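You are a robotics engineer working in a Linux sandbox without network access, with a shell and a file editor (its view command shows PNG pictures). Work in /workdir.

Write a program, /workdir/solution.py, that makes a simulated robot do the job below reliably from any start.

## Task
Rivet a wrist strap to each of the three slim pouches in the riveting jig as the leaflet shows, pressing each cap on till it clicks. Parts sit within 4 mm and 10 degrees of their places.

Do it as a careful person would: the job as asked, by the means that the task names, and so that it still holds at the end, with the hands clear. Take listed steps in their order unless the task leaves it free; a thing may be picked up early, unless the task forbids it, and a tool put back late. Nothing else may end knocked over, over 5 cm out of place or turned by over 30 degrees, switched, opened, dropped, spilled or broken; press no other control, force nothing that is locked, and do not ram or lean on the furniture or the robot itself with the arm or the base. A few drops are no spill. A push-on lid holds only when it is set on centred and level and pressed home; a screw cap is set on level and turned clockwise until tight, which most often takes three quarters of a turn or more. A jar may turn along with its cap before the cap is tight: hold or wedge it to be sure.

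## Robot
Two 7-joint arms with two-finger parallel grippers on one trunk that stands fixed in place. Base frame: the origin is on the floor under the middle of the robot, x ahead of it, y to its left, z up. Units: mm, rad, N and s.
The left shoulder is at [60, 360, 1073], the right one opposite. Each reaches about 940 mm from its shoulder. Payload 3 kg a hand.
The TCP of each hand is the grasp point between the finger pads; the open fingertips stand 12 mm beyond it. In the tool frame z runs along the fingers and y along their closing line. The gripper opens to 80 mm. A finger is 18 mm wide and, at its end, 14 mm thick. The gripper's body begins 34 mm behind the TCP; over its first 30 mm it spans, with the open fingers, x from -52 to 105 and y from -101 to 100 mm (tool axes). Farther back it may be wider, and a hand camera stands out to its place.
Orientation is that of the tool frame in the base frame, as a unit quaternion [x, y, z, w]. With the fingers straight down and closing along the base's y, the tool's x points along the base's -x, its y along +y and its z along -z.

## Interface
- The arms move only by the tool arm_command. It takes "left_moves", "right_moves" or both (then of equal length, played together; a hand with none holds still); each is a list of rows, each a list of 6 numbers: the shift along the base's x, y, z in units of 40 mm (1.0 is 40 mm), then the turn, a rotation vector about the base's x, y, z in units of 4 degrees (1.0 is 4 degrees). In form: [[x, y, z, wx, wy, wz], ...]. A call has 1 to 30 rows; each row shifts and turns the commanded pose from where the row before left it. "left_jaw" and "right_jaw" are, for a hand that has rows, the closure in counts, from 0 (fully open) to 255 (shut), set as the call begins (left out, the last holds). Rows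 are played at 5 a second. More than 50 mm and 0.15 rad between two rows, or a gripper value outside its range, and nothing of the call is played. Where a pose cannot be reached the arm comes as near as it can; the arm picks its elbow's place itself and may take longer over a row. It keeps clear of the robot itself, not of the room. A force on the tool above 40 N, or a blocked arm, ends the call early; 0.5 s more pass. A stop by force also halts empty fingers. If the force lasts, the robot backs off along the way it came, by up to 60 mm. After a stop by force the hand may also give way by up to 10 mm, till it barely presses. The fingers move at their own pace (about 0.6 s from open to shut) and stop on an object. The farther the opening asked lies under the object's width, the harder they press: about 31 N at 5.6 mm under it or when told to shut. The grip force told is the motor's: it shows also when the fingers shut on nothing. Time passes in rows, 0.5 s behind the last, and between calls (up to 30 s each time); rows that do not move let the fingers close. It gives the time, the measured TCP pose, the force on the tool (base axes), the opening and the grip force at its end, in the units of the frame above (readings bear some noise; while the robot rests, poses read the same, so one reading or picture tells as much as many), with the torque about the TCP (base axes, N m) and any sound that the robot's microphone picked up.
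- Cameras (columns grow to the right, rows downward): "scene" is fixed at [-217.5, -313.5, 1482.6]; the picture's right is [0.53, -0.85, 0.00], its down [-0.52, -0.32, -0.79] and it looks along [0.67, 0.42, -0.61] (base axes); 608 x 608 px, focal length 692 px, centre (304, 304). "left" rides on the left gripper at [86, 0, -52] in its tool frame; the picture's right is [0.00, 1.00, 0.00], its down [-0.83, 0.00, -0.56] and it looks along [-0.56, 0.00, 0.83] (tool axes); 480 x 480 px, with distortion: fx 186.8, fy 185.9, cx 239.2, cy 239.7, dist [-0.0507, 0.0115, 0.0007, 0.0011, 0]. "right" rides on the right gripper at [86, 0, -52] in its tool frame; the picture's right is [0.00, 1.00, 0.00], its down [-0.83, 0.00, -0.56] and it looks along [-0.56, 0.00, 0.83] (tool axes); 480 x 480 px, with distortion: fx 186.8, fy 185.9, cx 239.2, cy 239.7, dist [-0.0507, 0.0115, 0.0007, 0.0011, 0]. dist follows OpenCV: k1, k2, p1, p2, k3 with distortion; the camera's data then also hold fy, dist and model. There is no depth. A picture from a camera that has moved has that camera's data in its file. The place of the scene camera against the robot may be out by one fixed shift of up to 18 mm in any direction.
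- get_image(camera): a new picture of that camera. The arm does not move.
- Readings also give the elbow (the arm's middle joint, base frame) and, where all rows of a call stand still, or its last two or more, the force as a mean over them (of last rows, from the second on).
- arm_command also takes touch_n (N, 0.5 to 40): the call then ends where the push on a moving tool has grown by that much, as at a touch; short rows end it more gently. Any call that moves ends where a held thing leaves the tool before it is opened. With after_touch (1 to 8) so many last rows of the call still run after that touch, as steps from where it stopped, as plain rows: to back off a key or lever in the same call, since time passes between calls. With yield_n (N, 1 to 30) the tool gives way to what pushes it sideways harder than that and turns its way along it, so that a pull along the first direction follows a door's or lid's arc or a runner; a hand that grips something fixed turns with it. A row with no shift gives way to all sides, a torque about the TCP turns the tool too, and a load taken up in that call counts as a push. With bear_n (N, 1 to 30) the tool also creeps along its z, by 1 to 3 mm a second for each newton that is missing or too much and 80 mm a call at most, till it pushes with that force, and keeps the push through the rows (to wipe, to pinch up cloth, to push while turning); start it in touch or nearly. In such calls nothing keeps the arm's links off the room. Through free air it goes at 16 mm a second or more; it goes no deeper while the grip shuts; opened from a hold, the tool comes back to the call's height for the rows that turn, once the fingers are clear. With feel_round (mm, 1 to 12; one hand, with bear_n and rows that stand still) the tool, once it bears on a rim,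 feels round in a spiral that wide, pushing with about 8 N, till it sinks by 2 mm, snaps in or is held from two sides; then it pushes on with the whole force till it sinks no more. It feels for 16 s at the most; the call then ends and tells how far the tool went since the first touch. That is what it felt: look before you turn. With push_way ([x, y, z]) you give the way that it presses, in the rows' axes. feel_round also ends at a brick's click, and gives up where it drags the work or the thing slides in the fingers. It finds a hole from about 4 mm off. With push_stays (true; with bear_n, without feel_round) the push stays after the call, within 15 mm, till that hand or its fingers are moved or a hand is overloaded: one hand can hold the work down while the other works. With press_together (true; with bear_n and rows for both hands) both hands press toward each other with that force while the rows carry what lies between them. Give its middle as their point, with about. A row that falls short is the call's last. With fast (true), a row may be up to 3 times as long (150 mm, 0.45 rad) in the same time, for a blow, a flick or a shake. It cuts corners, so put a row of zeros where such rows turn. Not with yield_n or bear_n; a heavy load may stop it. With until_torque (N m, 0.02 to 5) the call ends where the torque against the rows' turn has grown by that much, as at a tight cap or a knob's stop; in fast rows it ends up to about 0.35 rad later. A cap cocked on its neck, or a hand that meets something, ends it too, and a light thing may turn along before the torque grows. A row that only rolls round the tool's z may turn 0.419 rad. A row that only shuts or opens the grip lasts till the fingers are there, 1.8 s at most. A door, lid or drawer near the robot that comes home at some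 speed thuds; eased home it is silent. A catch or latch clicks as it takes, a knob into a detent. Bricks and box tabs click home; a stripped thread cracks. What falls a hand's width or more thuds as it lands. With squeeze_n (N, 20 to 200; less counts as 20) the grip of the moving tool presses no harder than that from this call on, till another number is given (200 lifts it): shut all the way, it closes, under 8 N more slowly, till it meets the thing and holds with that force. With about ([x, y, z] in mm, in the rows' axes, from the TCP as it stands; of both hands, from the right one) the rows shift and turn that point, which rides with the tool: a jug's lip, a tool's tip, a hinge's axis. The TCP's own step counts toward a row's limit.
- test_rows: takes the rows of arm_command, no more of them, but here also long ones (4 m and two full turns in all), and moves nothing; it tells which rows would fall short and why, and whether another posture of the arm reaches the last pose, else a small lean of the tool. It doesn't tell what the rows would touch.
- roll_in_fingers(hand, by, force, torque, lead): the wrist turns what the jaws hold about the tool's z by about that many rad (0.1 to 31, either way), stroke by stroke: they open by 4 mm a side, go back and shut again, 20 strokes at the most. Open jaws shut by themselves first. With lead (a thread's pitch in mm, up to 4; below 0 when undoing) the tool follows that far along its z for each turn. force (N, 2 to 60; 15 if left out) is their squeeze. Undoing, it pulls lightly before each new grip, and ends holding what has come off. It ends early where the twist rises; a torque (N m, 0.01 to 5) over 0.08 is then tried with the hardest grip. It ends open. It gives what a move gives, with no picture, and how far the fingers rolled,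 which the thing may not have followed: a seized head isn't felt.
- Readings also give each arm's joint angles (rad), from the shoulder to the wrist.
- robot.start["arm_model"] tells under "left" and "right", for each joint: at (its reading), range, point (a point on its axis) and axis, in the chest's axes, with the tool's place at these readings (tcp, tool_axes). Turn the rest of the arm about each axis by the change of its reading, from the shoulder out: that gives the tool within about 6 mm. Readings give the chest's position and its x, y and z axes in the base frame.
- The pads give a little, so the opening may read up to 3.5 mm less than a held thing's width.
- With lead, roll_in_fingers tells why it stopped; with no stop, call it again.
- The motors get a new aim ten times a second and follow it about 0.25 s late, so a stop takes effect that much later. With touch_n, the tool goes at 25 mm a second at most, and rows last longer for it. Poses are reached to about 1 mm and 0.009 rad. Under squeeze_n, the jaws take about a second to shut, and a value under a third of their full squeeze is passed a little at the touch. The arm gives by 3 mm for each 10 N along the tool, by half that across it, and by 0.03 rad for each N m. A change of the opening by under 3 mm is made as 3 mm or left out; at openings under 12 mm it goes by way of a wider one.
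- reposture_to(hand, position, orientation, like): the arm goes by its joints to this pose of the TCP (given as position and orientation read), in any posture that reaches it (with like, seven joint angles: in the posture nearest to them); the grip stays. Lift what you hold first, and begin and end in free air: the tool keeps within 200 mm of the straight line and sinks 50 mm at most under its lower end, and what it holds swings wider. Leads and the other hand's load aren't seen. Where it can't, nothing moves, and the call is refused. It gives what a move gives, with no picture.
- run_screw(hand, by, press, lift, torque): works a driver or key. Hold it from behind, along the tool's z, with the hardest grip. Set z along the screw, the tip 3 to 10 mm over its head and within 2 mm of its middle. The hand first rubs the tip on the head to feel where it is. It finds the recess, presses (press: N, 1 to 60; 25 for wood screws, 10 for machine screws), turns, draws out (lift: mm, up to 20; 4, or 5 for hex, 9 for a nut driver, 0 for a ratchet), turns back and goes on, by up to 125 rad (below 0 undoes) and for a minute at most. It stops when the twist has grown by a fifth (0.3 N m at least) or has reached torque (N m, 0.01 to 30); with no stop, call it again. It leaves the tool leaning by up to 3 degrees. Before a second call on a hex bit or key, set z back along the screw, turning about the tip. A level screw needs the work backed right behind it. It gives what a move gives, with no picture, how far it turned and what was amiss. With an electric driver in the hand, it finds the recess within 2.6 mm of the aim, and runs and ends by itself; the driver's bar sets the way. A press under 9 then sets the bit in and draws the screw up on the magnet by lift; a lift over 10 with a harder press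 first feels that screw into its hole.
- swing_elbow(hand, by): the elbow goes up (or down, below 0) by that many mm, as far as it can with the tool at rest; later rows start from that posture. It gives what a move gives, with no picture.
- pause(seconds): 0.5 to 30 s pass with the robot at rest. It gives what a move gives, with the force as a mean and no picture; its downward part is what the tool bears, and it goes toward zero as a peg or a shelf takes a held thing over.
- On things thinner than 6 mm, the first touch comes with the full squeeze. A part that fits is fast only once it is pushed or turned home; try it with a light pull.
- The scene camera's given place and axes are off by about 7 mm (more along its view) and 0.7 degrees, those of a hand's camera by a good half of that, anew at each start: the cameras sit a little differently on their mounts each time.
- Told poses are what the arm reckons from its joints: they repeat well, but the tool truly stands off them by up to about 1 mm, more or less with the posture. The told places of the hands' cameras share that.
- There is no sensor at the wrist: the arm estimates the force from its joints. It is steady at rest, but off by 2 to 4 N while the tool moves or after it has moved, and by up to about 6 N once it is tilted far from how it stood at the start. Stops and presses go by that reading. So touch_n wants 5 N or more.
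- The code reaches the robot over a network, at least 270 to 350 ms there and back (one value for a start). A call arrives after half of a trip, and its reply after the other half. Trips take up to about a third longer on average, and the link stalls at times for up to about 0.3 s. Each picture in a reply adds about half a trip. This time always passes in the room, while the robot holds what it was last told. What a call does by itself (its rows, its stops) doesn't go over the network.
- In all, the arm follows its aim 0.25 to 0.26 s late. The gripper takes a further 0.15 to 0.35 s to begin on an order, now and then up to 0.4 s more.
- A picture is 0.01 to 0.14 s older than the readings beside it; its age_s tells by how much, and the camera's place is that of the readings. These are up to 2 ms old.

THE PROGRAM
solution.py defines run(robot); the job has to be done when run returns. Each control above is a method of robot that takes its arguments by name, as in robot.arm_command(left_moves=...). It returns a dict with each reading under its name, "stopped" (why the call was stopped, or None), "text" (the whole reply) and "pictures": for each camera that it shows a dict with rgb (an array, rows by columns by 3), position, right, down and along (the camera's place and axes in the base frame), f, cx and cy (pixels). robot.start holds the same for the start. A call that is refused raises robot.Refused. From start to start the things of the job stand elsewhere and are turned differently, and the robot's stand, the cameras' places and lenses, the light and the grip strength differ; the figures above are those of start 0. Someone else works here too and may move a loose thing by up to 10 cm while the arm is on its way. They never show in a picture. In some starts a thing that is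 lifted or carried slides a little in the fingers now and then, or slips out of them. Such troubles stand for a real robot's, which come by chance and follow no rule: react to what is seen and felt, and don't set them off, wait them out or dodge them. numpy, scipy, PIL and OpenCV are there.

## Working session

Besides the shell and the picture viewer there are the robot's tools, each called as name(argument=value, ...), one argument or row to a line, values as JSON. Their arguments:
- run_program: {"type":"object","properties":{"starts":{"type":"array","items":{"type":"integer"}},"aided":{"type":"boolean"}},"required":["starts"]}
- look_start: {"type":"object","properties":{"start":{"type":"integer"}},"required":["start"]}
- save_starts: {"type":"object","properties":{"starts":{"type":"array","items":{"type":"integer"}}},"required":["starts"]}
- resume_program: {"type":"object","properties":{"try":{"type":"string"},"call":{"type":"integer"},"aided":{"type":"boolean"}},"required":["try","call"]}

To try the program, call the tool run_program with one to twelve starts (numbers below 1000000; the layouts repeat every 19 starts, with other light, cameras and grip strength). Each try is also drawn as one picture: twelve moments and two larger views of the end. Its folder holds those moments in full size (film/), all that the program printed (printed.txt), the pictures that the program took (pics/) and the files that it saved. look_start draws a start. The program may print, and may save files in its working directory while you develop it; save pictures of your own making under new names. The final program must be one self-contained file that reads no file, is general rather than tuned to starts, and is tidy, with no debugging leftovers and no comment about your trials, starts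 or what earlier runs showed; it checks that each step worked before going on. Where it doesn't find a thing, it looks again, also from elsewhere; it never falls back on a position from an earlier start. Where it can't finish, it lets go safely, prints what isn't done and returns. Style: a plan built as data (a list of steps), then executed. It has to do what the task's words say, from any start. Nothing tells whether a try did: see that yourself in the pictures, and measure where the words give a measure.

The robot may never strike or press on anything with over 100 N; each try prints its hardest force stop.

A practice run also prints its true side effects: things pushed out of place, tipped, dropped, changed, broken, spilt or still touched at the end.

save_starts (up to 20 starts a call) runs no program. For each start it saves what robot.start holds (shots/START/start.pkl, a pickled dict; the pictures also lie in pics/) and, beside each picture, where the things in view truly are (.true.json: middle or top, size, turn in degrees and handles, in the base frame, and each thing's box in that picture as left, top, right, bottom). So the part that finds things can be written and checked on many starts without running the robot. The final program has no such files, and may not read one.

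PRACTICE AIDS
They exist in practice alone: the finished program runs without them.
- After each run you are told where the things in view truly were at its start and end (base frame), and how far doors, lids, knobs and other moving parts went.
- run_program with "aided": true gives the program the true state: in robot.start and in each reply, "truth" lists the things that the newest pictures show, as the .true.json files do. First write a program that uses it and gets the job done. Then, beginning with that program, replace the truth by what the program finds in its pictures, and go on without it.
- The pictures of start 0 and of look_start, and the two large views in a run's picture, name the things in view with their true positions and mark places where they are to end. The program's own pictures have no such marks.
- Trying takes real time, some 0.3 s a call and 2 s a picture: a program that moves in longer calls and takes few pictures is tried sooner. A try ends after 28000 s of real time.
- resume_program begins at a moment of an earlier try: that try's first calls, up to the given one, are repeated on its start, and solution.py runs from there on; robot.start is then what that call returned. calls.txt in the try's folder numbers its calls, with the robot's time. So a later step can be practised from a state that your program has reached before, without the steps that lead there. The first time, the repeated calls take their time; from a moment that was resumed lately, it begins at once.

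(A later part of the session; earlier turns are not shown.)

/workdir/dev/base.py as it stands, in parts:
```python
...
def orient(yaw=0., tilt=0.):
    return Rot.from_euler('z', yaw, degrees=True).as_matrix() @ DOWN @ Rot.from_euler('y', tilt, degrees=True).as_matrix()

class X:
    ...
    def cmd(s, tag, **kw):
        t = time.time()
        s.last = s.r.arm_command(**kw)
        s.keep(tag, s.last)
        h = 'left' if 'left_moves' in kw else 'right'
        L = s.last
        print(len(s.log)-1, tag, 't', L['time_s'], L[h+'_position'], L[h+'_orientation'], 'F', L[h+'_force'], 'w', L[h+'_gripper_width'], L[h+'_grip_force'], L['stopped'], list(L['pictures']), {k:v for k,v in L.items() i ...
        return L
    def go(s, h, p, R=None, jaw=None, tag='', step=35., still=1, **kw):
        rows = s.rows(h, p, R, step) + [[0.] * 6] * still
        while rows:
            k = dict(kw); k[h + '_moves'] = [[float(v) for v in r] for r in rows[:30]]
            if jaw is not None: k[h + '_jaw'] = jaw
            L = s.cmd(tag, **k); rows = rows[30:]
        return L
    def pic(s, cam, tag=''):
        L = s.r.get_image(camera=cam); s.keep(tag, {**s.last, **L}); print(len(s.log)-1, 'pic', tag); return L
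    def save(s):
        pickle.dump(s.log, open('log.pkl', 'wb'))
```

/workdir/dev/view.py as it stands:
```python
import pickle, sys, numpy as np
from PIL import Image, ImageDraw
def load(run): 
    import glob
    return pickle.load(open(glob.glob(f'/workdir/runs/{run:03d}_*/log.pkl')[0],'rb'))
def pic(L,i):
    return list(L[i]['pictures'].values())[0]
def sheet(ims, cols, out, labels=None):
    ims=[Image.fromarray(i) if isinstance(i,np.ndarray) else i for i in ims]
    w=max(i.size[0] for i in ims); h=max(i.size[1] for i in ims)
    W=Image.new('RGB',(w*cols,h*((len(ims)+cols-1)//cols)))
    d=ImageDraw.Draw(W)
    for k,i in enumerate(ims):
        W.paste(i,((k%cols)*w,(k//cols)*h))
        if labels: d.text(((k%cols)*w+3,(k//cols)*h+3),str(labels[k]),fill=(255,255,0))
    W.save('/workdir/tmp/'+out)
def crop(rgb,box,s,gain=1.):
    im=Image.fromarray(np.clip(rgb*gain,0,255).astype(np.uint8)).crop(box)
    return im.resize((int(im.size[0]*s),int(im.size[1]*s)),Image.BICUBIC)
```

View /workdir/tmp/a.png

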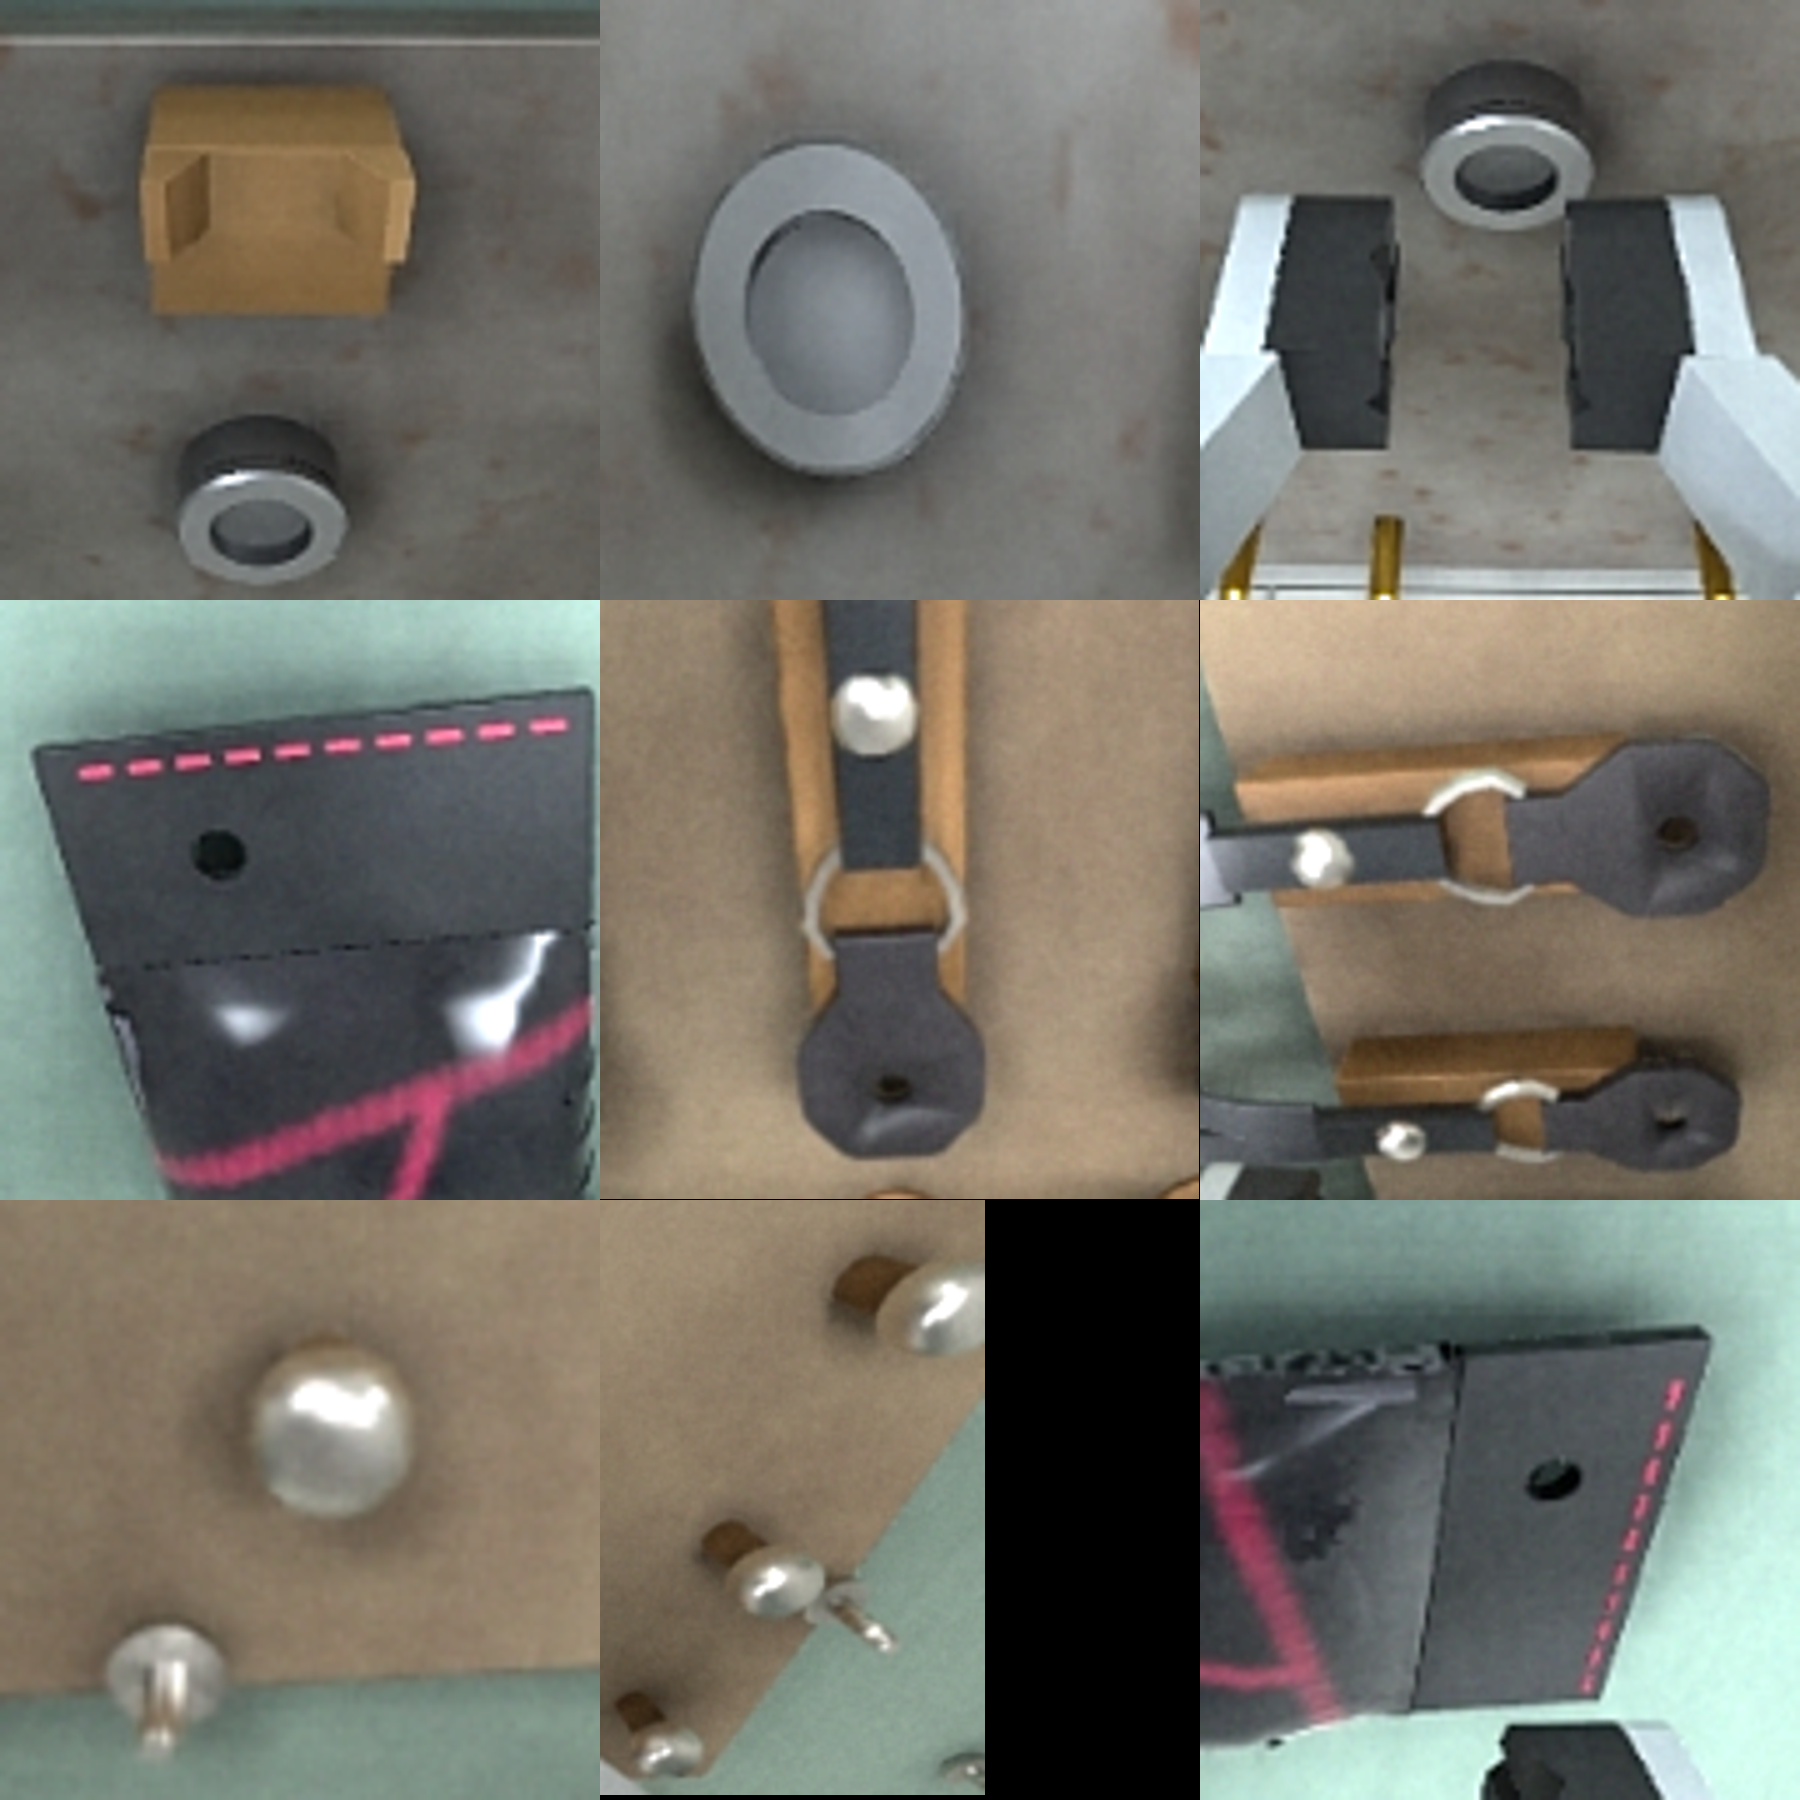

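```bash
cd /workdir; cat > dev/e2.py <<'E'
def run(robot):
    x = X(robot)
    def look(h, p, R, tag, **k):
        x.go(h, p, R, tag=tag, **k); x.pic(h, tag)
    def at(h, c, yaw, tilt, tag, roll=0):
        R = orient(yaw, tilt) @ Rot.from_euler('x', roll, degrees=True).as_matrix()
        look(h, np.array(c) - R @ np.array([86, 0, -52.]), R, tag)
    try:
        for c, yaw, tilt, roll in [((380,262,950),0,0,0),((380,200,900),0,0,0),((380,330,900),0,0,0),((420,262,870),0,0,0),((340,262,860),0,0,0),
                             ((420,262,900),0,15,0),((400,262,900),0,-20,0),((400,262,900),0,0,20),((400,262,900),0,0,-20),
                             ((420,200,880),45,0,0),((430,190,880),90,0,0),((480,230,900),140,0,0),((420,330,880),-45,0,0),((430,350,880),-90,0,0)]:
            at('left', c, yaw, tilt, 'jig', roll)
        x.go('left', [400, 262, 880], orient(0))
        for j in (0, 64, 128, 192, 235, 255):
            look('left', [400, 262, 800], orient(0), 'jaw', jaw=j, still=5)
        for k in range(8):
            x.cmd('zero', left_moves=[[0.]*6])
        for k in range(8):
            x.cmd('tiny', left_moves=[[0.005,0,0,0,0,0]])
        for k in range(8):
            x.cmd('down', left_moves=[[0,0,-0.05,0,0,0]]*2+[[0.]*6])
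        for p in ([450,262],[450,170],[450,350],[330,262]):
            x.go('left', p+[790], orient(0)); x.go('left', p+[768], orient(0))
            L=x.go('left', p+[745], orient(0), tag='touch', step=1., touch_n=6, still=0)
            print(L['text'].split('\n')[0], L['stopped'])
            L=x.r.pause(seconds=0.6); x.last=L; print(L['left_position'], L['left_force'])
            x.go('left', p+[800], orient(0))
        x.go('left', [400, 130, 860], orient(0), jaw=100)
        x.pic('scene')
        look('right', [400,-100,900], orient(0), 'r')
        look('right', [400,-110,850], orient(90,-30), 'side')
        look('right', [400,-110,830], orient(90,-50), 'side')
        x.go('left', [400, 130, 860], orient(90), jaw=0)
        x.pic('right','side'); x.pic('scene')
    finally:
        x.save()
E
cat dev/base.py dev/e2.py > solution.py
```

```text
(no output)
```

run_program(
  starts=[0],
  aided=true,
)

```text
start 0: the program ran to its end; ended at 143 s after 96 calls; force stops 0; side effects: none; picture: runs/004_start0/film.png
truly, at the start (base frame, mm): rivet post middle [289.0, 116.0, 747.0], turned -100.0 degrees; slim pouch middle [453.0, 487.0, 751.0], turned -175.0 degrees; short strap tab middle [346.0, 9.0, 763.0], turned -176.0 degrees; rivet post middle [592.0, -124.0, 747.0], turned 124.0 degrees; slim pouch middle [522.0, 589.0, 751.0], turned 176.0 degrees; short strap tab middle [350.0, -41.0, 763.0], turned -176.0 degrees; rivet post middle [498.0, -48.0, 756.0], turned -77.0 degrees; slim pouch middle [391.0, 734.0, 751.0], turned 57.0 degrees; short strap tab middle [353.0, -91.0, 763.0], turned -176.0 degrees; rivet cap middle [465.0, 17.0, 763.0], turned -86.0 degrees; rivet cap middle [468.0, -33.0, 763.0], turned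 -86.0 degrees; rivet cap middle [471.0, -83.0, 763.0], turned -86.0 degrees; strap leaflet middle [634.0, 265.0, 888.0], turned -90.0 degrees; riveting jig middle [465.0, 265.0, 754.0], turned -90.0 degrees; rivet board middle [406.0, -37.0, 751.0], turned -86.0 degrees; short wrist strap middle [264.0, -97.0, 750.0]
truly, at the end (base frame, mm): rivet post middle [289.0, 116.0, 747.0], turned -100.0 degrees; slim pouch middle [453.0, 487.0, 751.0], turned -175.0 degrees; short strap tab middle [346.0, 9.0, 763.0], turned -176.0 degrees; slim pouch middle [522.0, 589.0, 751.0], turned 176.0 degrees; short strap tab middle [350.0, -41.0, 763.0], turned -176.0 degrees; rivet post middle [498.0, -48.0, 756.0], turned -77.0 degrees; slim pouch middle [391.0, 734.0, 751.0], turned 57.0 degrees; short strap tab middle [353.0, -91.0, 763.0], turned -176.0 degrees; rivet cap middle [465.0, 17.0, 763.0], turned -86.0 degrees; rivet cap middle [468.0, -33.0, 763.0], turned -86.0 degrees; rivet cap middle [471.0, -83.0, 763.0], turned -86.0 degrees; rivet board middle [406.0, -37.0, 751.0], turned -86.0 degrees; short wrist strap middle [264.0, -97.0, 750.0]; short wrist strap middle [261.0, -47.0, 749.0]; riveting jig middle [465.0, 265.0, 754.0], turned -90.0 degrees; short wrist strap middle [258.0, 3.0, 749.0]
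s the tool got [] {}
time_s: 100.4 stopped in row 9 (left hand): the force on the tool changed by as much as was asked; the commanded pose now lies on the row's line, as far along as the tool got
[450.6, 170.7, 762.0] [-0.3, -1.0, 2.5]
73  t 103.3 [449.8, 169.4, 800.4] [0.001, 1.0, 0.001, 0.002] F [0.0, -1.2, 0.2] w 0.0 24.7 None [] {}
74  t 105.5 [449.0, 350.8, 789.5] [-0.002, 1.0, 0.0, 0.002] F [1.0, -1.2, 1.5] w 0.0 24.0 None [] {}
75  t 106.8 [450.6, 349.8, 768.4] [0.002, 1.0, -0.002, -0.002] F [0.8, 0.3, 1.0] w 0.0 23.7 None [] {}
76 touch t 109.4 [450.3, 349.6, 762.5] [0.002, 1.0, -0.002, -0.002] F [2.0, -0.2, 1.9] w 0.0 24.1 stopped in row 9 (left hand): the force on the tool changed by as much as was asked; the commanded pose now lies on the row's line, as far along as the tool got [] {}
time_s: 109.4 stopped in row 9 (left hand): the force on the tool changed by as much as was asked; the commanded pose now lies on the row's line, as far along as the tool got
[450.3, 349.5, 762.5] [2.0, -0.4, 1.7]
77  t 112.3 [450.0, 349.7, 799.4] [-0.003, 1.0, 0.0, 0.002] F [0.3, 0.0, -0.6] w 0.0 24.5 None [] {}
78  t 114.4 [330.0, 263.1, 790.2] [0.001, 1.0, 0.002, -0.001] F [0.1, 1.0, 0.8] w 0.0 24.0 None [] {}
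79  t 115.6 [330.2, 261.4, 767.6] [0.001, 1.0, 0.001, -0.002] F [-0.6, 0.9, 1.7] w 0.0 24.4 None [] {}
80 touch t 120.3 [330.6, 260.8, 752.5] [0.001, 1.0, 0.001, -0.002] F [-0.3, -0.3, 2.0] w 0.0 24.2 stopped in row 19 (left hand): the force on the tool changed by as much as was asked; the commanded pose now lies on the row's line, as far along as the tool got [] {}
time_s: 120.3 stopped in row 19 (left hand): the force on the tool changed by as much as was asked; the commanded pose now lies on the row's line, as far along as the tool got
[330.6, 260.8, 752.5] [-0.2, -0.5, 1.6]
81  t 123.2 [330.2, 262.0, 799.5] [0.001, 1.0, 0.0, 0.004] F [0.8, 0.0, -0.3] w 0.0 24.3 None [] {}
82  t 125.3 [400.1, 130.6, 860.4] [-0.003, 1.0, -0.001, 0.002] F [0.0, 0.7, 0.1] w 48.4 0.1 None [] {}
83 pic 
84 r t 128.2 [399.6, -100.3, 899.5] [0.0, 1.0, 0.0, 0.001] F [0.9, -0.2, 1.1] w 80.1 0.0 None [] {}
85 pic r
86 side t 134.9 [400.2, -109.5, 850.6] [-0.683, 0.684, 0.181, 0.184] F [-2.0, -0.7, -1.0] w 80.1 0.1 None [] {}
87 pic side
88 side t 137.1 [399.7, -110.2, 830.4] [0.641, -0.64, -0.3, -0.298] F [-2.8, -0.1, -0.9] w 80.1 0.0 None [] {}
89 pic side
90  t 141.5 [399.9, 129.2, 860.5] [-0.706, 0.708, 0.0, -0.005] F [0.7, -0.8, 1.3] w 80.1 0.1 None [] {}
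91 pic side
92 pic
```

```bash
cd /workdir; grep -v "pic" runs/004_start0/printed.txt | cut -c1-135 | sed -n '1,62p'; cd dev; python3 -c "
from view import *
L=load(4)
g=lambda i:pic(L,i)['rgb']
sheet([crop(g(83),(0,0,608,608),1.3),crop(g(89),(80,80,400,400),2.47),crop(g(91),(80,80,400,400),2.47),crop(g(92),(0,0,608,608),1.3)],2,'a.png')
"
```

```text
1 jig t 1.9 [465.8, 261.9, 897.4] [0.0, 1.0, 0.0, 0.0] F [1.2, -1.2, 2.3] w 80.1 0.0 None [] {}
3 jig t 4.1 [466.2, 199.6, 848.5] [0.0, 1.0, 0.0, 0.0] F [0.2, 0.2, 0.8] w 80.1 0.0 None [] {}
5 jig t 6.5 [466.0, 330.0, 848.5] [0.0, 1.0, -0.001, 0.0] F [0.0, -1.4, -0.3] w 80.1 0.2 None [] {}
7 jig t 8.7 [505.9, 262.4, 817.5] [0.0, 1.0, 0.0, -0.001] F [0.4, 0.0, 1.6] w 80.1 0.0 None [] {}
9 jig t 10.8 [426.4, 262.6, 808.1] [-0.001, 1.0, 0.0, 0.001] F [0.8, -0.1, 2.1] w 80.1 0.1 None [] {}
11 jig t 13.0 [489.4, 261.6, 827.5] [0.002, 0.991, -0.001, -0.13] F [-1.0, 0.0, 0.8] w 80.1 0.1 None [] {}
13 jig t 15.9 [498.8, 261.6, 880.6] [-0.003, 0.985, 0.001, 0.174] F [1.3, -1.4, 0.6] w 80.1 0.0 None [] {}
15 jig t 18.6 [486.0, 244.9, 850.7] [0.002, 0.985, -0.174, 0.002] F [0.6, 1.3, 2.1] w 80.1 0.0 None [] {}
17 jig t 21.4 [486.0, 279.1, 851.2] [-0.003, 0.985, 0.174, -0.004] F [1.2, -2.1, 1.3] w 80.1 0.0 None [] {}
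19 jig t 24.6 [481.0, 261.0, 827.6] [-0.383, 0.924, 0.0, 0.003] F [0.8, 0.8, 1.8] w 80.1 0.1 None [] {}
21 jig t 27.6 [429.9, 275.5, 828.5] [-0.705, 0.71, -0.001, -0.004] F [1.1, -0.9, 0.6] w 80.1 0.0 None [] {}
23 jig t 31.7 [413.5, 285.4, 847.8] [0.94, -0.34, -0.002, -0.001] F [1.2, -0.7, 0.2] w 80.1 0.0 None [] {}
25 jig t 34.1 [422.1, 283.7, 845.6] [0.984, -0.176, 0.0, 0.0] F [0.7, 0.9, 0.4] w 80.1 0.1 None [] {}
27 jig t 35.7 [422.9, 282.7, 845.5] [0.984, -0.176, -0.001, 0.0] F [-0.5, 0.9, 1.0] w 80.1 0.1 None [] {}
29  t 42.0 [398.7, 261.2, 879.7] [-0.001, 1.0, -0.002, -0.001] F [2.1, -0.9, 0.0] w 80.1 0.0 None [] {}
30 jaw t 44.5 [399.9, 261.9, 800.0] [0.003, 1.0, 0.001, 0.001] F [1.2, -0.8, 2.1] w 80.1 0.1 None [] {}
32 jaw t 47.1 [400.0, 261.9, 800.0] [-0.002, 1.0, 0.001, 0.001] F [1.8, -0.2, 2.4] w 60.1 0.2 None [] {}
34 jaw t 49.7 [400.0, 262.0, 800.0] [-0.002, 1.0, -0.002, -0.004] F [1.5, 0.0, 1.9] w 40.0 0.0 None [] {}
36 jaw t 52.2 [400.0, 261.9, 800.0] [0.003, 1.0, 0.001, 0.001] F [0.6, 0.0, 1.2] w 20.0 0.0 None [] {}
38 jaw t 54.8 [399.9, 261.9, 800.0] [-0.002, 1.0, 0.001, 0.001] F [0.8, -0.5, 0.3] w 6.0 0.1 None [] {}
40 jaw t 57.4 [400.5, 262.5, 799.9] [-0.002, 1.0, 0.001, 0.001] F [-0.6, -0.7, 0.3] w 0.0 24.0 None [] {}
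42 zero t 59.0 [400.5, 262.5, 799.9] [-0.002, 1.0, 0.001, 0.001] F [-0.5, -0.7, 0.2] w 0.0 23.4 None [] {}
43 zero t 60.1 [400.5, 262.5, 799.9] [-0.002, 1.0, 0.001, 0.001] F [-0.4, -0.7, 0.2] w 0.0 24.4 None [] {}
44 zero t 61.1 [400.5, 262.5, 799.9] [-0.002, 1.0, 0.001, 0.001] F [-0.6, -0.8, 0.3] w 0.0 24.1 None [] {}
45 zero t 62.2 [400.5, 262.5, 799.9] [-0.002, 1.0, 0.001, 0.001] F [-0.5, -0.6, 0.3] w 0.0 24.2 None [] {}
46 zero t 63.2 [400.5, 262.5, 799.9] [-0.002, 1.0, 0.001, 0.001] F [-0.4, -0.6, 0.3] w 0.0 23.8 None [] {}
47 zero t 64.3 [400.5, 262.5, 799.9] [-0.002, 1.0, 0.001, 0.001] F [-0.4, -0.6, 0.3] w 0.0 24.2 None [] {}
48 zero t 65.3 [400.5, 262.5, 799.9] [-0.002, 1.0, 0.001, 0.001] F [-0.5, -0.6, 0.3] w 0.0 24.3 None [] {}
49 zero t 66.4 [400.5, 262.5, 799.9] [-0.002, 1.0, 0.001, 0.001] F [-0.4, -0.8, 0.3] w 0.0 24.1 None [] {}
50 tiny t 67.5 [400.5, 262.5, 799.9] [-0.002, 1.0, 0.001, 0.001] F [-0.5, -0.6, 0.2] w 0.0 23.7 None [] {}
51 tiny t 68.5 [400.5, 262.5, 799.9] [-0.002, 1.0, 0.001, 0.001] F [-0.6, -0.7, 0.3] w 0.0 24.1 None [] {}
52 tiny t 69.6 [400.5, 262.5, 799.9] [-0.002, 1.0, 0.001, 0.001] F [-0.4, -0.7, 0.4] w 0.0 24.0 None [] {}
53 tiny t 70.7 [400.5, 262.5, 799.9] [-0.002, 1.0, 0.001, 0.001] F [-0.5, -0.7, 0.4] w 0.0 24.4 None [] {}
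54 tiny t 71.7 [400.5, 262.5, 799.9] [-0.002, 1.0, 0.001, 0.001] F [-0.4, -0.7, 0.4] w 0.0 24.4 None [] {}
55 tiny t 72.8 [400.6, 262.5, 799.9] [-0.001, 1.0, 0.001, 0.001] F [-0.6, -0.9, 0.3] w 0.0 24.3 None [] {}
56 tiny t 73.8 [401.5, 262.8, 800.2] [-0.002, 1.0, 0.001, 0.001] F [-0.5, -0.7, 0.4] w 0.0 24.3 None [] {}
57 tiny t 74.9 [401.4, 262.8, 800.2] [-0.002, 1.0, 0.001, 0.001] F [-0.4, -0.7, 0.5] w 0.0 23.9 None [] {}
58 down t 76.3 [402.2, 262.6, 796.0] [-0.002, 1.0, 0.001, 0.001] F [-0.4, 0.1, 0.9] w 0.0 24.1 None [] {}
59 down t 77.8 [402.0, 262.4, 792.3] [-0.002, 1.0, 0.001, 0.001] F [0.0, 0.1, 1.5] w 0.0 24.7 None [] {}
60 down t 79.3 [401.6, 262.6, 788.1] [-0.002, 1.0, 0.001, 0.001] F [0.0, 0.6, 1.3] w 0.0 24.3 None [] {}
61 down t 80.7 [401.5, 262.4, 784.1] [-0.002, 1.0, 0.001, 0.001] F [-0.3, -0.1, 2.2] w 0.0 24.1 None [] {}
62 down t 82.2 [401.4, 262.2, 779.7] [0.003, 1.0, 0.001, 0.0] F [-0.1, 0.5, 2.3] w 0.0 24.1 None [] {}
63 down t 83.7 [401.6, 262.4, 776.4] [0.003, 1.0, 0.001, 0.001] F [0.6, 0.2, 2.0] w 0.0 23.4 None [] {}
64 down t 85.1 [401.5, 262.8, 772.0] [0.003, 1.0, 0.0, 0.0] F [0.0, -0.5, 1.6] w 0.0 24.3 None [] {}
65 down t 86.6 [401.4, 262.8, 771.8] [0.003, 1.0, 0.001, 0.003] F [-3.0, -1.5, 13.1] w 0.0 24.6 None [] {}
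66  t 88.0 [450.3, 261.3, 786.6] [-0.001, 1.0, -0.002, -0.003] F [-1.1, 0.0, 1.8] w 0.0 24.2 None [] {}
67  t 89.3 [450.2, 262.4, 767.6] [-0.001, 1.0, 0.0, 0.001] F [0.5, -0.1, 1.5] w 0.0 24.5 None [] {}
68 touch t 91.8 [449.6, 262.4, 762.3] [-0.001, 1.0, 0.0, 0.001] F [0.2, -0.2, 2.3] w 0.0 24.5 stopped in row 8 (left hand): the force o
time_s: 91.8 stopped in row 8 (left hand): the force on the tool changed by as much as was asked; the commanded pose now lies on the ro
[449.7, 262.3, 762.3] [0.2, -0.3, 2.5]
69  t 94.8 [450.2, 261.8, 800.0] [-0.001, 1.0, 0.001, 0.001] F [0.2, -0.1, 0.5] w 0.0 24.2 None [] {}
70  t 96.5 [449.8, 169.9, 789.9] [0.001, 1.0, -0.001, -0.002] F [-0.3, 0.5, 1.8] w 0.0 24.2 None [] {}
71  t 97.7 [450.6, 170.7, 768.6] [0.001, 1.0, -0.001, -0.002] F [-0.8, -0.8, 1.9] w 0.0 23.7 None [] {}
72 touch t 100.4 [450.6, 170.8, 762.0] [0.001, 1.0, -0.001, -0.002] F [-0.5, -0.7, 2.6] w 0.0 23.8 stopped in row 9 (left hand): the fo
time_s: 100.4 stopped in row 9 (left hand): the force on the tool changed by as much as was asked; the commanded pose now lies on the r
[450.6, 170.7, 762.0] [-0.3, -1.0, 2.5]
73  t 103.3 [449.8, 169.4, 800.4] [0.001, 1.0, 0.001, 0.002] F [0.0, -1.2, 0.2] w 0.0 24.7 None [] {}
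74  t 105.5 [449.0, 350.8, 789.5] [-0.002, 1.0, 0.0, 0.002] F [1.0, -1.2, 1.5] w 0.0 24.0 None [] {}
75  t 106.8 [450.6, 349.8, 768.4] [0.002, 1.0, -0.002, -0.002] F [0.8, 0.3, 1.0] w 0.0 23.7 None [] {}
76 touch t 109.4 [450.3, 349.6, 762.5] [0.002, 1.0, -0.002, -0.002] F [2.0, -0.2, 1.9] w 0.0 24.1 stopped in row 9 (left hand): the for
time_s: 109.4 stopped in row 9 (left hand): the force on the tool changed by as much as was asked; the commanded pose now lies on the r
[450.3, 349.5, 762.5] [2.0, -0.4, 1.7]
```

View /workdir/tmp/a.png

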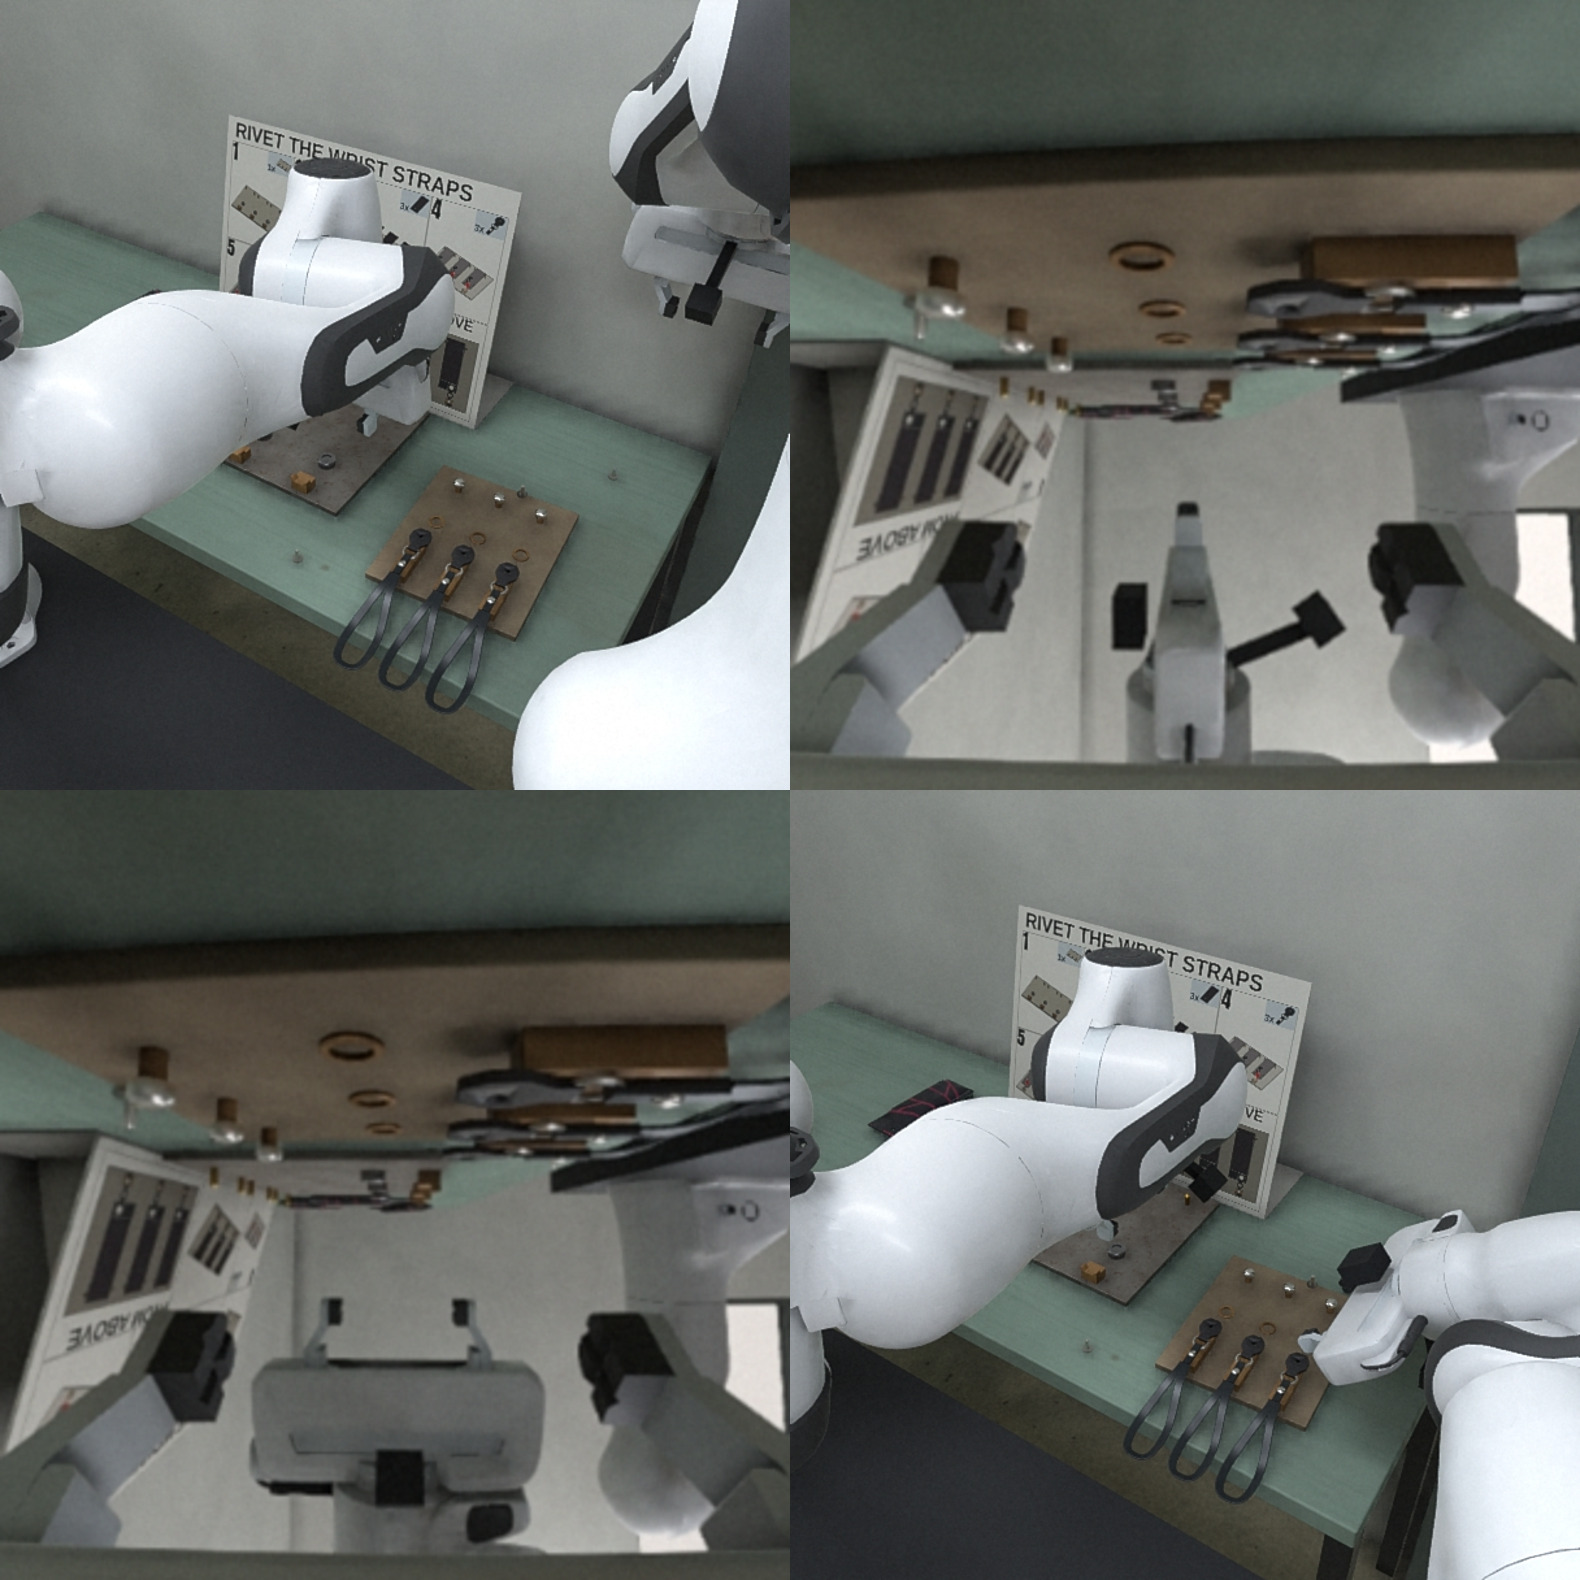

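```bash
cd /workdir/dev; cat > t1.py <<'E'
from view import *
from scipy.spatial.transform import Rotation as Rot
import pickle
np.set_printoptions(precision=3,suppress=True,linewidth=200)
def mount(e,h):
    p=e['pictures'][h]; R=Rot.from_quat(e[h+'_orientation']).as_matrix(); t=np.array(e[h+'_position'])
    C=np.stack([p['right'],p['down'],p['along']],1)
    return R.T@(p['position']-t), Rot.from_matrix(R.T@C).as_euler('zxy',degrees=True), p['age_s']
L=load(4)
for i,e in enumerate(L):
    for h in ('left','right'):
        if h in e['pictures']: print(i,h,e['tag'],*mount(e,h))
for s in range(0,19,3):
    e=pickle.load(open(f'../shots/{s}/start.pkl','rb'))
    for h in ('left','right'): print(s,h,*mount(e,h),[e['pictures'][h][k] for k in ('f','fy','cx','cy','dist')])
for i in range(30,66):
    if not L[i]['pictures']: print(i,L[i]['tag'],L[i]['left_joint angles'])
E
python3 t1.py
```

```text
0 left start [ 86.9   0.1 -52.6] [ 90.075  -0.011 -34.159] 0.051
0 right start [ 84.998   0.3   -51.27 ] [ 90.097  -0.011 -34.13 ] 0.04
2 left jig [ 86.9   0.  -52.6] [ 90.056  -0.037 -34.159] 0.042
4 left jig [ 86.7   0.3 -52.4] [ 90.045  -0.027 -34.167] 0.04
6 left jig [ 86.8     0.395 -52.501] [ 90.141  -0.118 -34.159] 0.028
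8 left jig [ 86.805  -0.2   -52.226] [ 90.046  -0.017 -34.289] 0.029
10 left jig [ 86.695   0.173 -52.573] [ 90.146   0.03  -34.065] 0.031
12 left jig [ 86.821  -0.044 -52.276] [ 90.112  -0.137 -34.204] 0.052
14 left jig [ 86.634   0.54  -52.562] [ 90.17    0.066 -34.148] 0.036
16 left jig [ 86.831  -0.117 -52.33 ] [ 90.131  -0.027 -34.203] 0.047
18 left jig [ 86.87    0.423 -52.437] [ 90.076   0.03  -34.224] 0.034
20 left jig [ 86.612   0.7   -52.783] [ 90.145  -0.055 -34.204] 0.034
22 left jig [ 86.575   0.412 -52.187] [ 90.118   0.091 -34.338] 0.022
24 left jig [ 85.86    0.397 -52.382] [ 90.14    0.124 -34.273] 0.031
26 left jig [ 86.283   0.097 -52.2  ] [ 90.11    0.082 -34.368] 0.049
28 left jig [ 85.676   0.195 -52.769] [ 90.085   0.11  -34.25 ] 0.027
31 left jaw [ 86.897   0.083 -52.673] [ 90.089  -0.004 -34.149] 0.026
33 left jaw [ 86.895   0.153 -52.674] [ 90.142   0.047 -34.122] 0.027
35 left jaw [ 86.923  -0.164 -52.405] [ 90.179  -0.023 -34.299] 0.038
37 left jaw [ 86.797   0.184 -52.673] [ 90.091   0.018 -34.13 ] 0.035
39 left jaw [ 86.695   0.152 -52.674] [ 90.15    0.044 -34.13 ] 0.046
41 left jaw [ 86.695   0.252 -52.773] [ 90.138   0.059 -34.135] 0.034
85 right r [ 84.597   0.1   -51.669] [ 90.097  -0.03  -34.135] 0.044
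87 right side [ 86.079  -0.951 -51.108] [ 90.126   0.076 -34.314] 0.044
89 right side [ 86.825  -1.33  -51.331] [ 90.091   0.089 -34.299] 0.032
91 right side [ 86.649  -1.259 -51.003] [ 89.971   0.055 -34.389] 0.028
0 left [ 86.9   0.1 -52.6] [ 90.075  -0.011 -34.159] 0.051 [186.8, 185.9, 239.2, 239.7, array([-0.051,  0.011,  0.001,  0.001,  0.   ])]
0 right [ 84.998   0.3   -51.27 ] [ 90.097  -0.011 -34.13 ] 0.04 [186.8, 185.9, 239.2, 239.7, array([-0.051,  0.011,  0.001,  0.001,  0.   ])]
3 left [ 86.9  -0.1 -52.4] [ 90.     -0.062 -34.2  ] 0.043 [186.8, 185.9, 239.2, 239.7, array([-0.051,  0.011,  0.001,  0.001,  0.   ])]
3 right [ 85.398   0.871 -51.3  ] [ 90.094  -0.027 -34.208] 0.042 [186.8, 185.9, 239.2, 239.7, array([-0.051,  0.011,  0.001,  0.001,  0.   ])]
6 left [ 86.2     0.104 -52.1  ] [ 90.11    0.108 -34.141] 0.038 [186.8, 185.9, 239.2, 239.7, array([-0.051,  0.011,  0.001,  0.001,  0.   ])]
6 right [ 86.1  -0.6 -51.4] [ 90.179   0.04  -34.171] 0.033 [186.8, 185.9, 239.2, 239.7, array([-0.051,  0.011,  0.001,  0.001,  0.   ])]
9 left [ 86.601  -0.227 -52.5  ] [ 90.1     0.047 -34.179] 0.082 [186.8, 185.9, 239.2, 239.7, array([-0.051,  0.011,  0.001,  0.001,  0.   ])]
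9 right [ 87.499   0.775 -51.4  ] [ 90.032   0.042 -34.249] 0.082 [186.8, 185.9, 239.2, 239.7, array([-0.051,  0.011,  0.001,  0.001,  0.   ])]
12 left [ 86.7  -0.1 -52.6] [ 90.017   0.008 -34.221] 0.121 [186.8, 185.9, 239.2, 239.7, array([-0.051,  0.011,  0.001,  0.001,  0.   ])]
12 right [ 85.6   0.9 -51.3] [ 90.046   0.005 -34.257] 0.119 [186.8, 185.9, 239.2, 239.7, array([-0.051,  0.011,  0.001,  0.001,  0.   ])]
15 left [ 86.4    -0.127 -52.5  ] [ 90.039   0.013 -34.213] 0.113 [186.8, 185.9, 239.2, 239.7, array([-0.051,  0.011,  0.001,  0.001,  0.   ])]
15 right [ 86.598   1.278 -51.296] [ 89.941   0.007 -34.249] 0.102 [186.8, 185.9, 239.2, 239.7, array([-0.051,  0.011,  0.001,  0.001,  0.   ])]
18 left [ 86.7  -0.3 -52.4] [ 90.028   0.014 -34.221] 0.027 [186.8, 185.9, 239.2, 239.7, array([-0.051,  0.011,  0.001,  0.001,  0.   ])]
18 right [ 85.9   0.9 -51.5] [ 90.042   0.017 -34.237] 0.045 [186.8, 185.9, 239.2, 239.7, array([-0.051,  0.011,  0.001,  0.001,  0.   ])]
30 jaw [2.046, 1.403, -1.358, 2.712, 1.695, 1.328, -0.67]
32 jaw [2.046, 1.403, -1.358, 2.712, 1.695, 1.328, -0.661]
34 jaw [2.037, 1.4, -1.36, 2.709, 1.689, 1.335, -0.665]
36 jaw [2.046, 1.401, -1.358, 2.712, 1.695, 1.326, -0.67]
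38 jaw [2.044, 1.401, -1.358, 2.712, 1.693, 1.326, -0.661]
40 jaw [2.04, 1.401, -1.358, 2.71, 1.693, 1.326, -0.663]
42 zero [2.04, 1.401, -1.358, 2.71, 1.693, 1.326, -0.663]
43 zero [2.04, 1.401, -1.358, 2.71, 1.693, 1.326, -0.663]
44 zero [2.04, 1.401, -1.358, 2.71, 1.693, 1.326, -0.663]
45 zero [2.04, 1.401, -1.358, 2.71, 1.693, 1.326, -0.663]
46 zero [2.04, 1.401, -1.358, 2.71, 1.693, 1.326, -0.663]
47 zero [2.04, 1.401, -1.358, 2.71, 1.693, 1.326, -0.663]
48 zero [2.04, 1.401, -1.358, 2.71, 1.693, 1.326, -0.663]
49 zero [2.04, 1.401, -1.358, 2.71, 1.693, 1.326, -0.663]
50 tiny [2.04, 1.401, -1.358, 2.71, 1.693, 1.326, -0.663]
51 tiny [2.04, 1.401, -1.358, 2.71, 1.693, 1.326, -0.663]
52 tiny [2.04, 1.401, -1.358, 2.71, 1.693, 1.326, -0.663]
53 tiny [2.04, 1.401, -1.358, 2.71, 1.693, 1.326, -0.663]
54 tiny [2.04, 1.401, -1.358, 2.71, 1.693, 1.326, -0.663]
55 tiny [2.04, 1.401, -1.358, 2.709, 1.693, 1.326, -0.663]
56 tiny [2.037, 1.401, -1.358, 2.709, 1.693, 1.326, -0.665]
57 tiny [2.037, 1.401, -1.358, 2.709, 1.693, 1.326, -0.665]
58 down [2.032, 1.401, -1.344, 2.704, 1.703, 1.321, -0.667]
59 down [2.028, 1.401, -1.333, 2.7, 1.714, 1.316, -0.668]
60 down [2.023, 1.401, -1.319, 2.697, 1.724, 1.309, -0.67]
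61 down [2.019, 1.401, -1.307, 2.695, 1.737, 1.304, -0.672]
62 down [2.014, 1.403, -1.293, 2.69, 1.749, 1.297, -0.682]
63 down [2.011, 1.403, -1.283, 2.686, 1.756, 1.293, -0.684]
64 down [2.007, 1.415, -1.271, 2.683, 1.773, 1.299, -0.686]
65 down [2.009, 1.414, -1.267, 2.684, 1.777, 1.293, -0.686]
```

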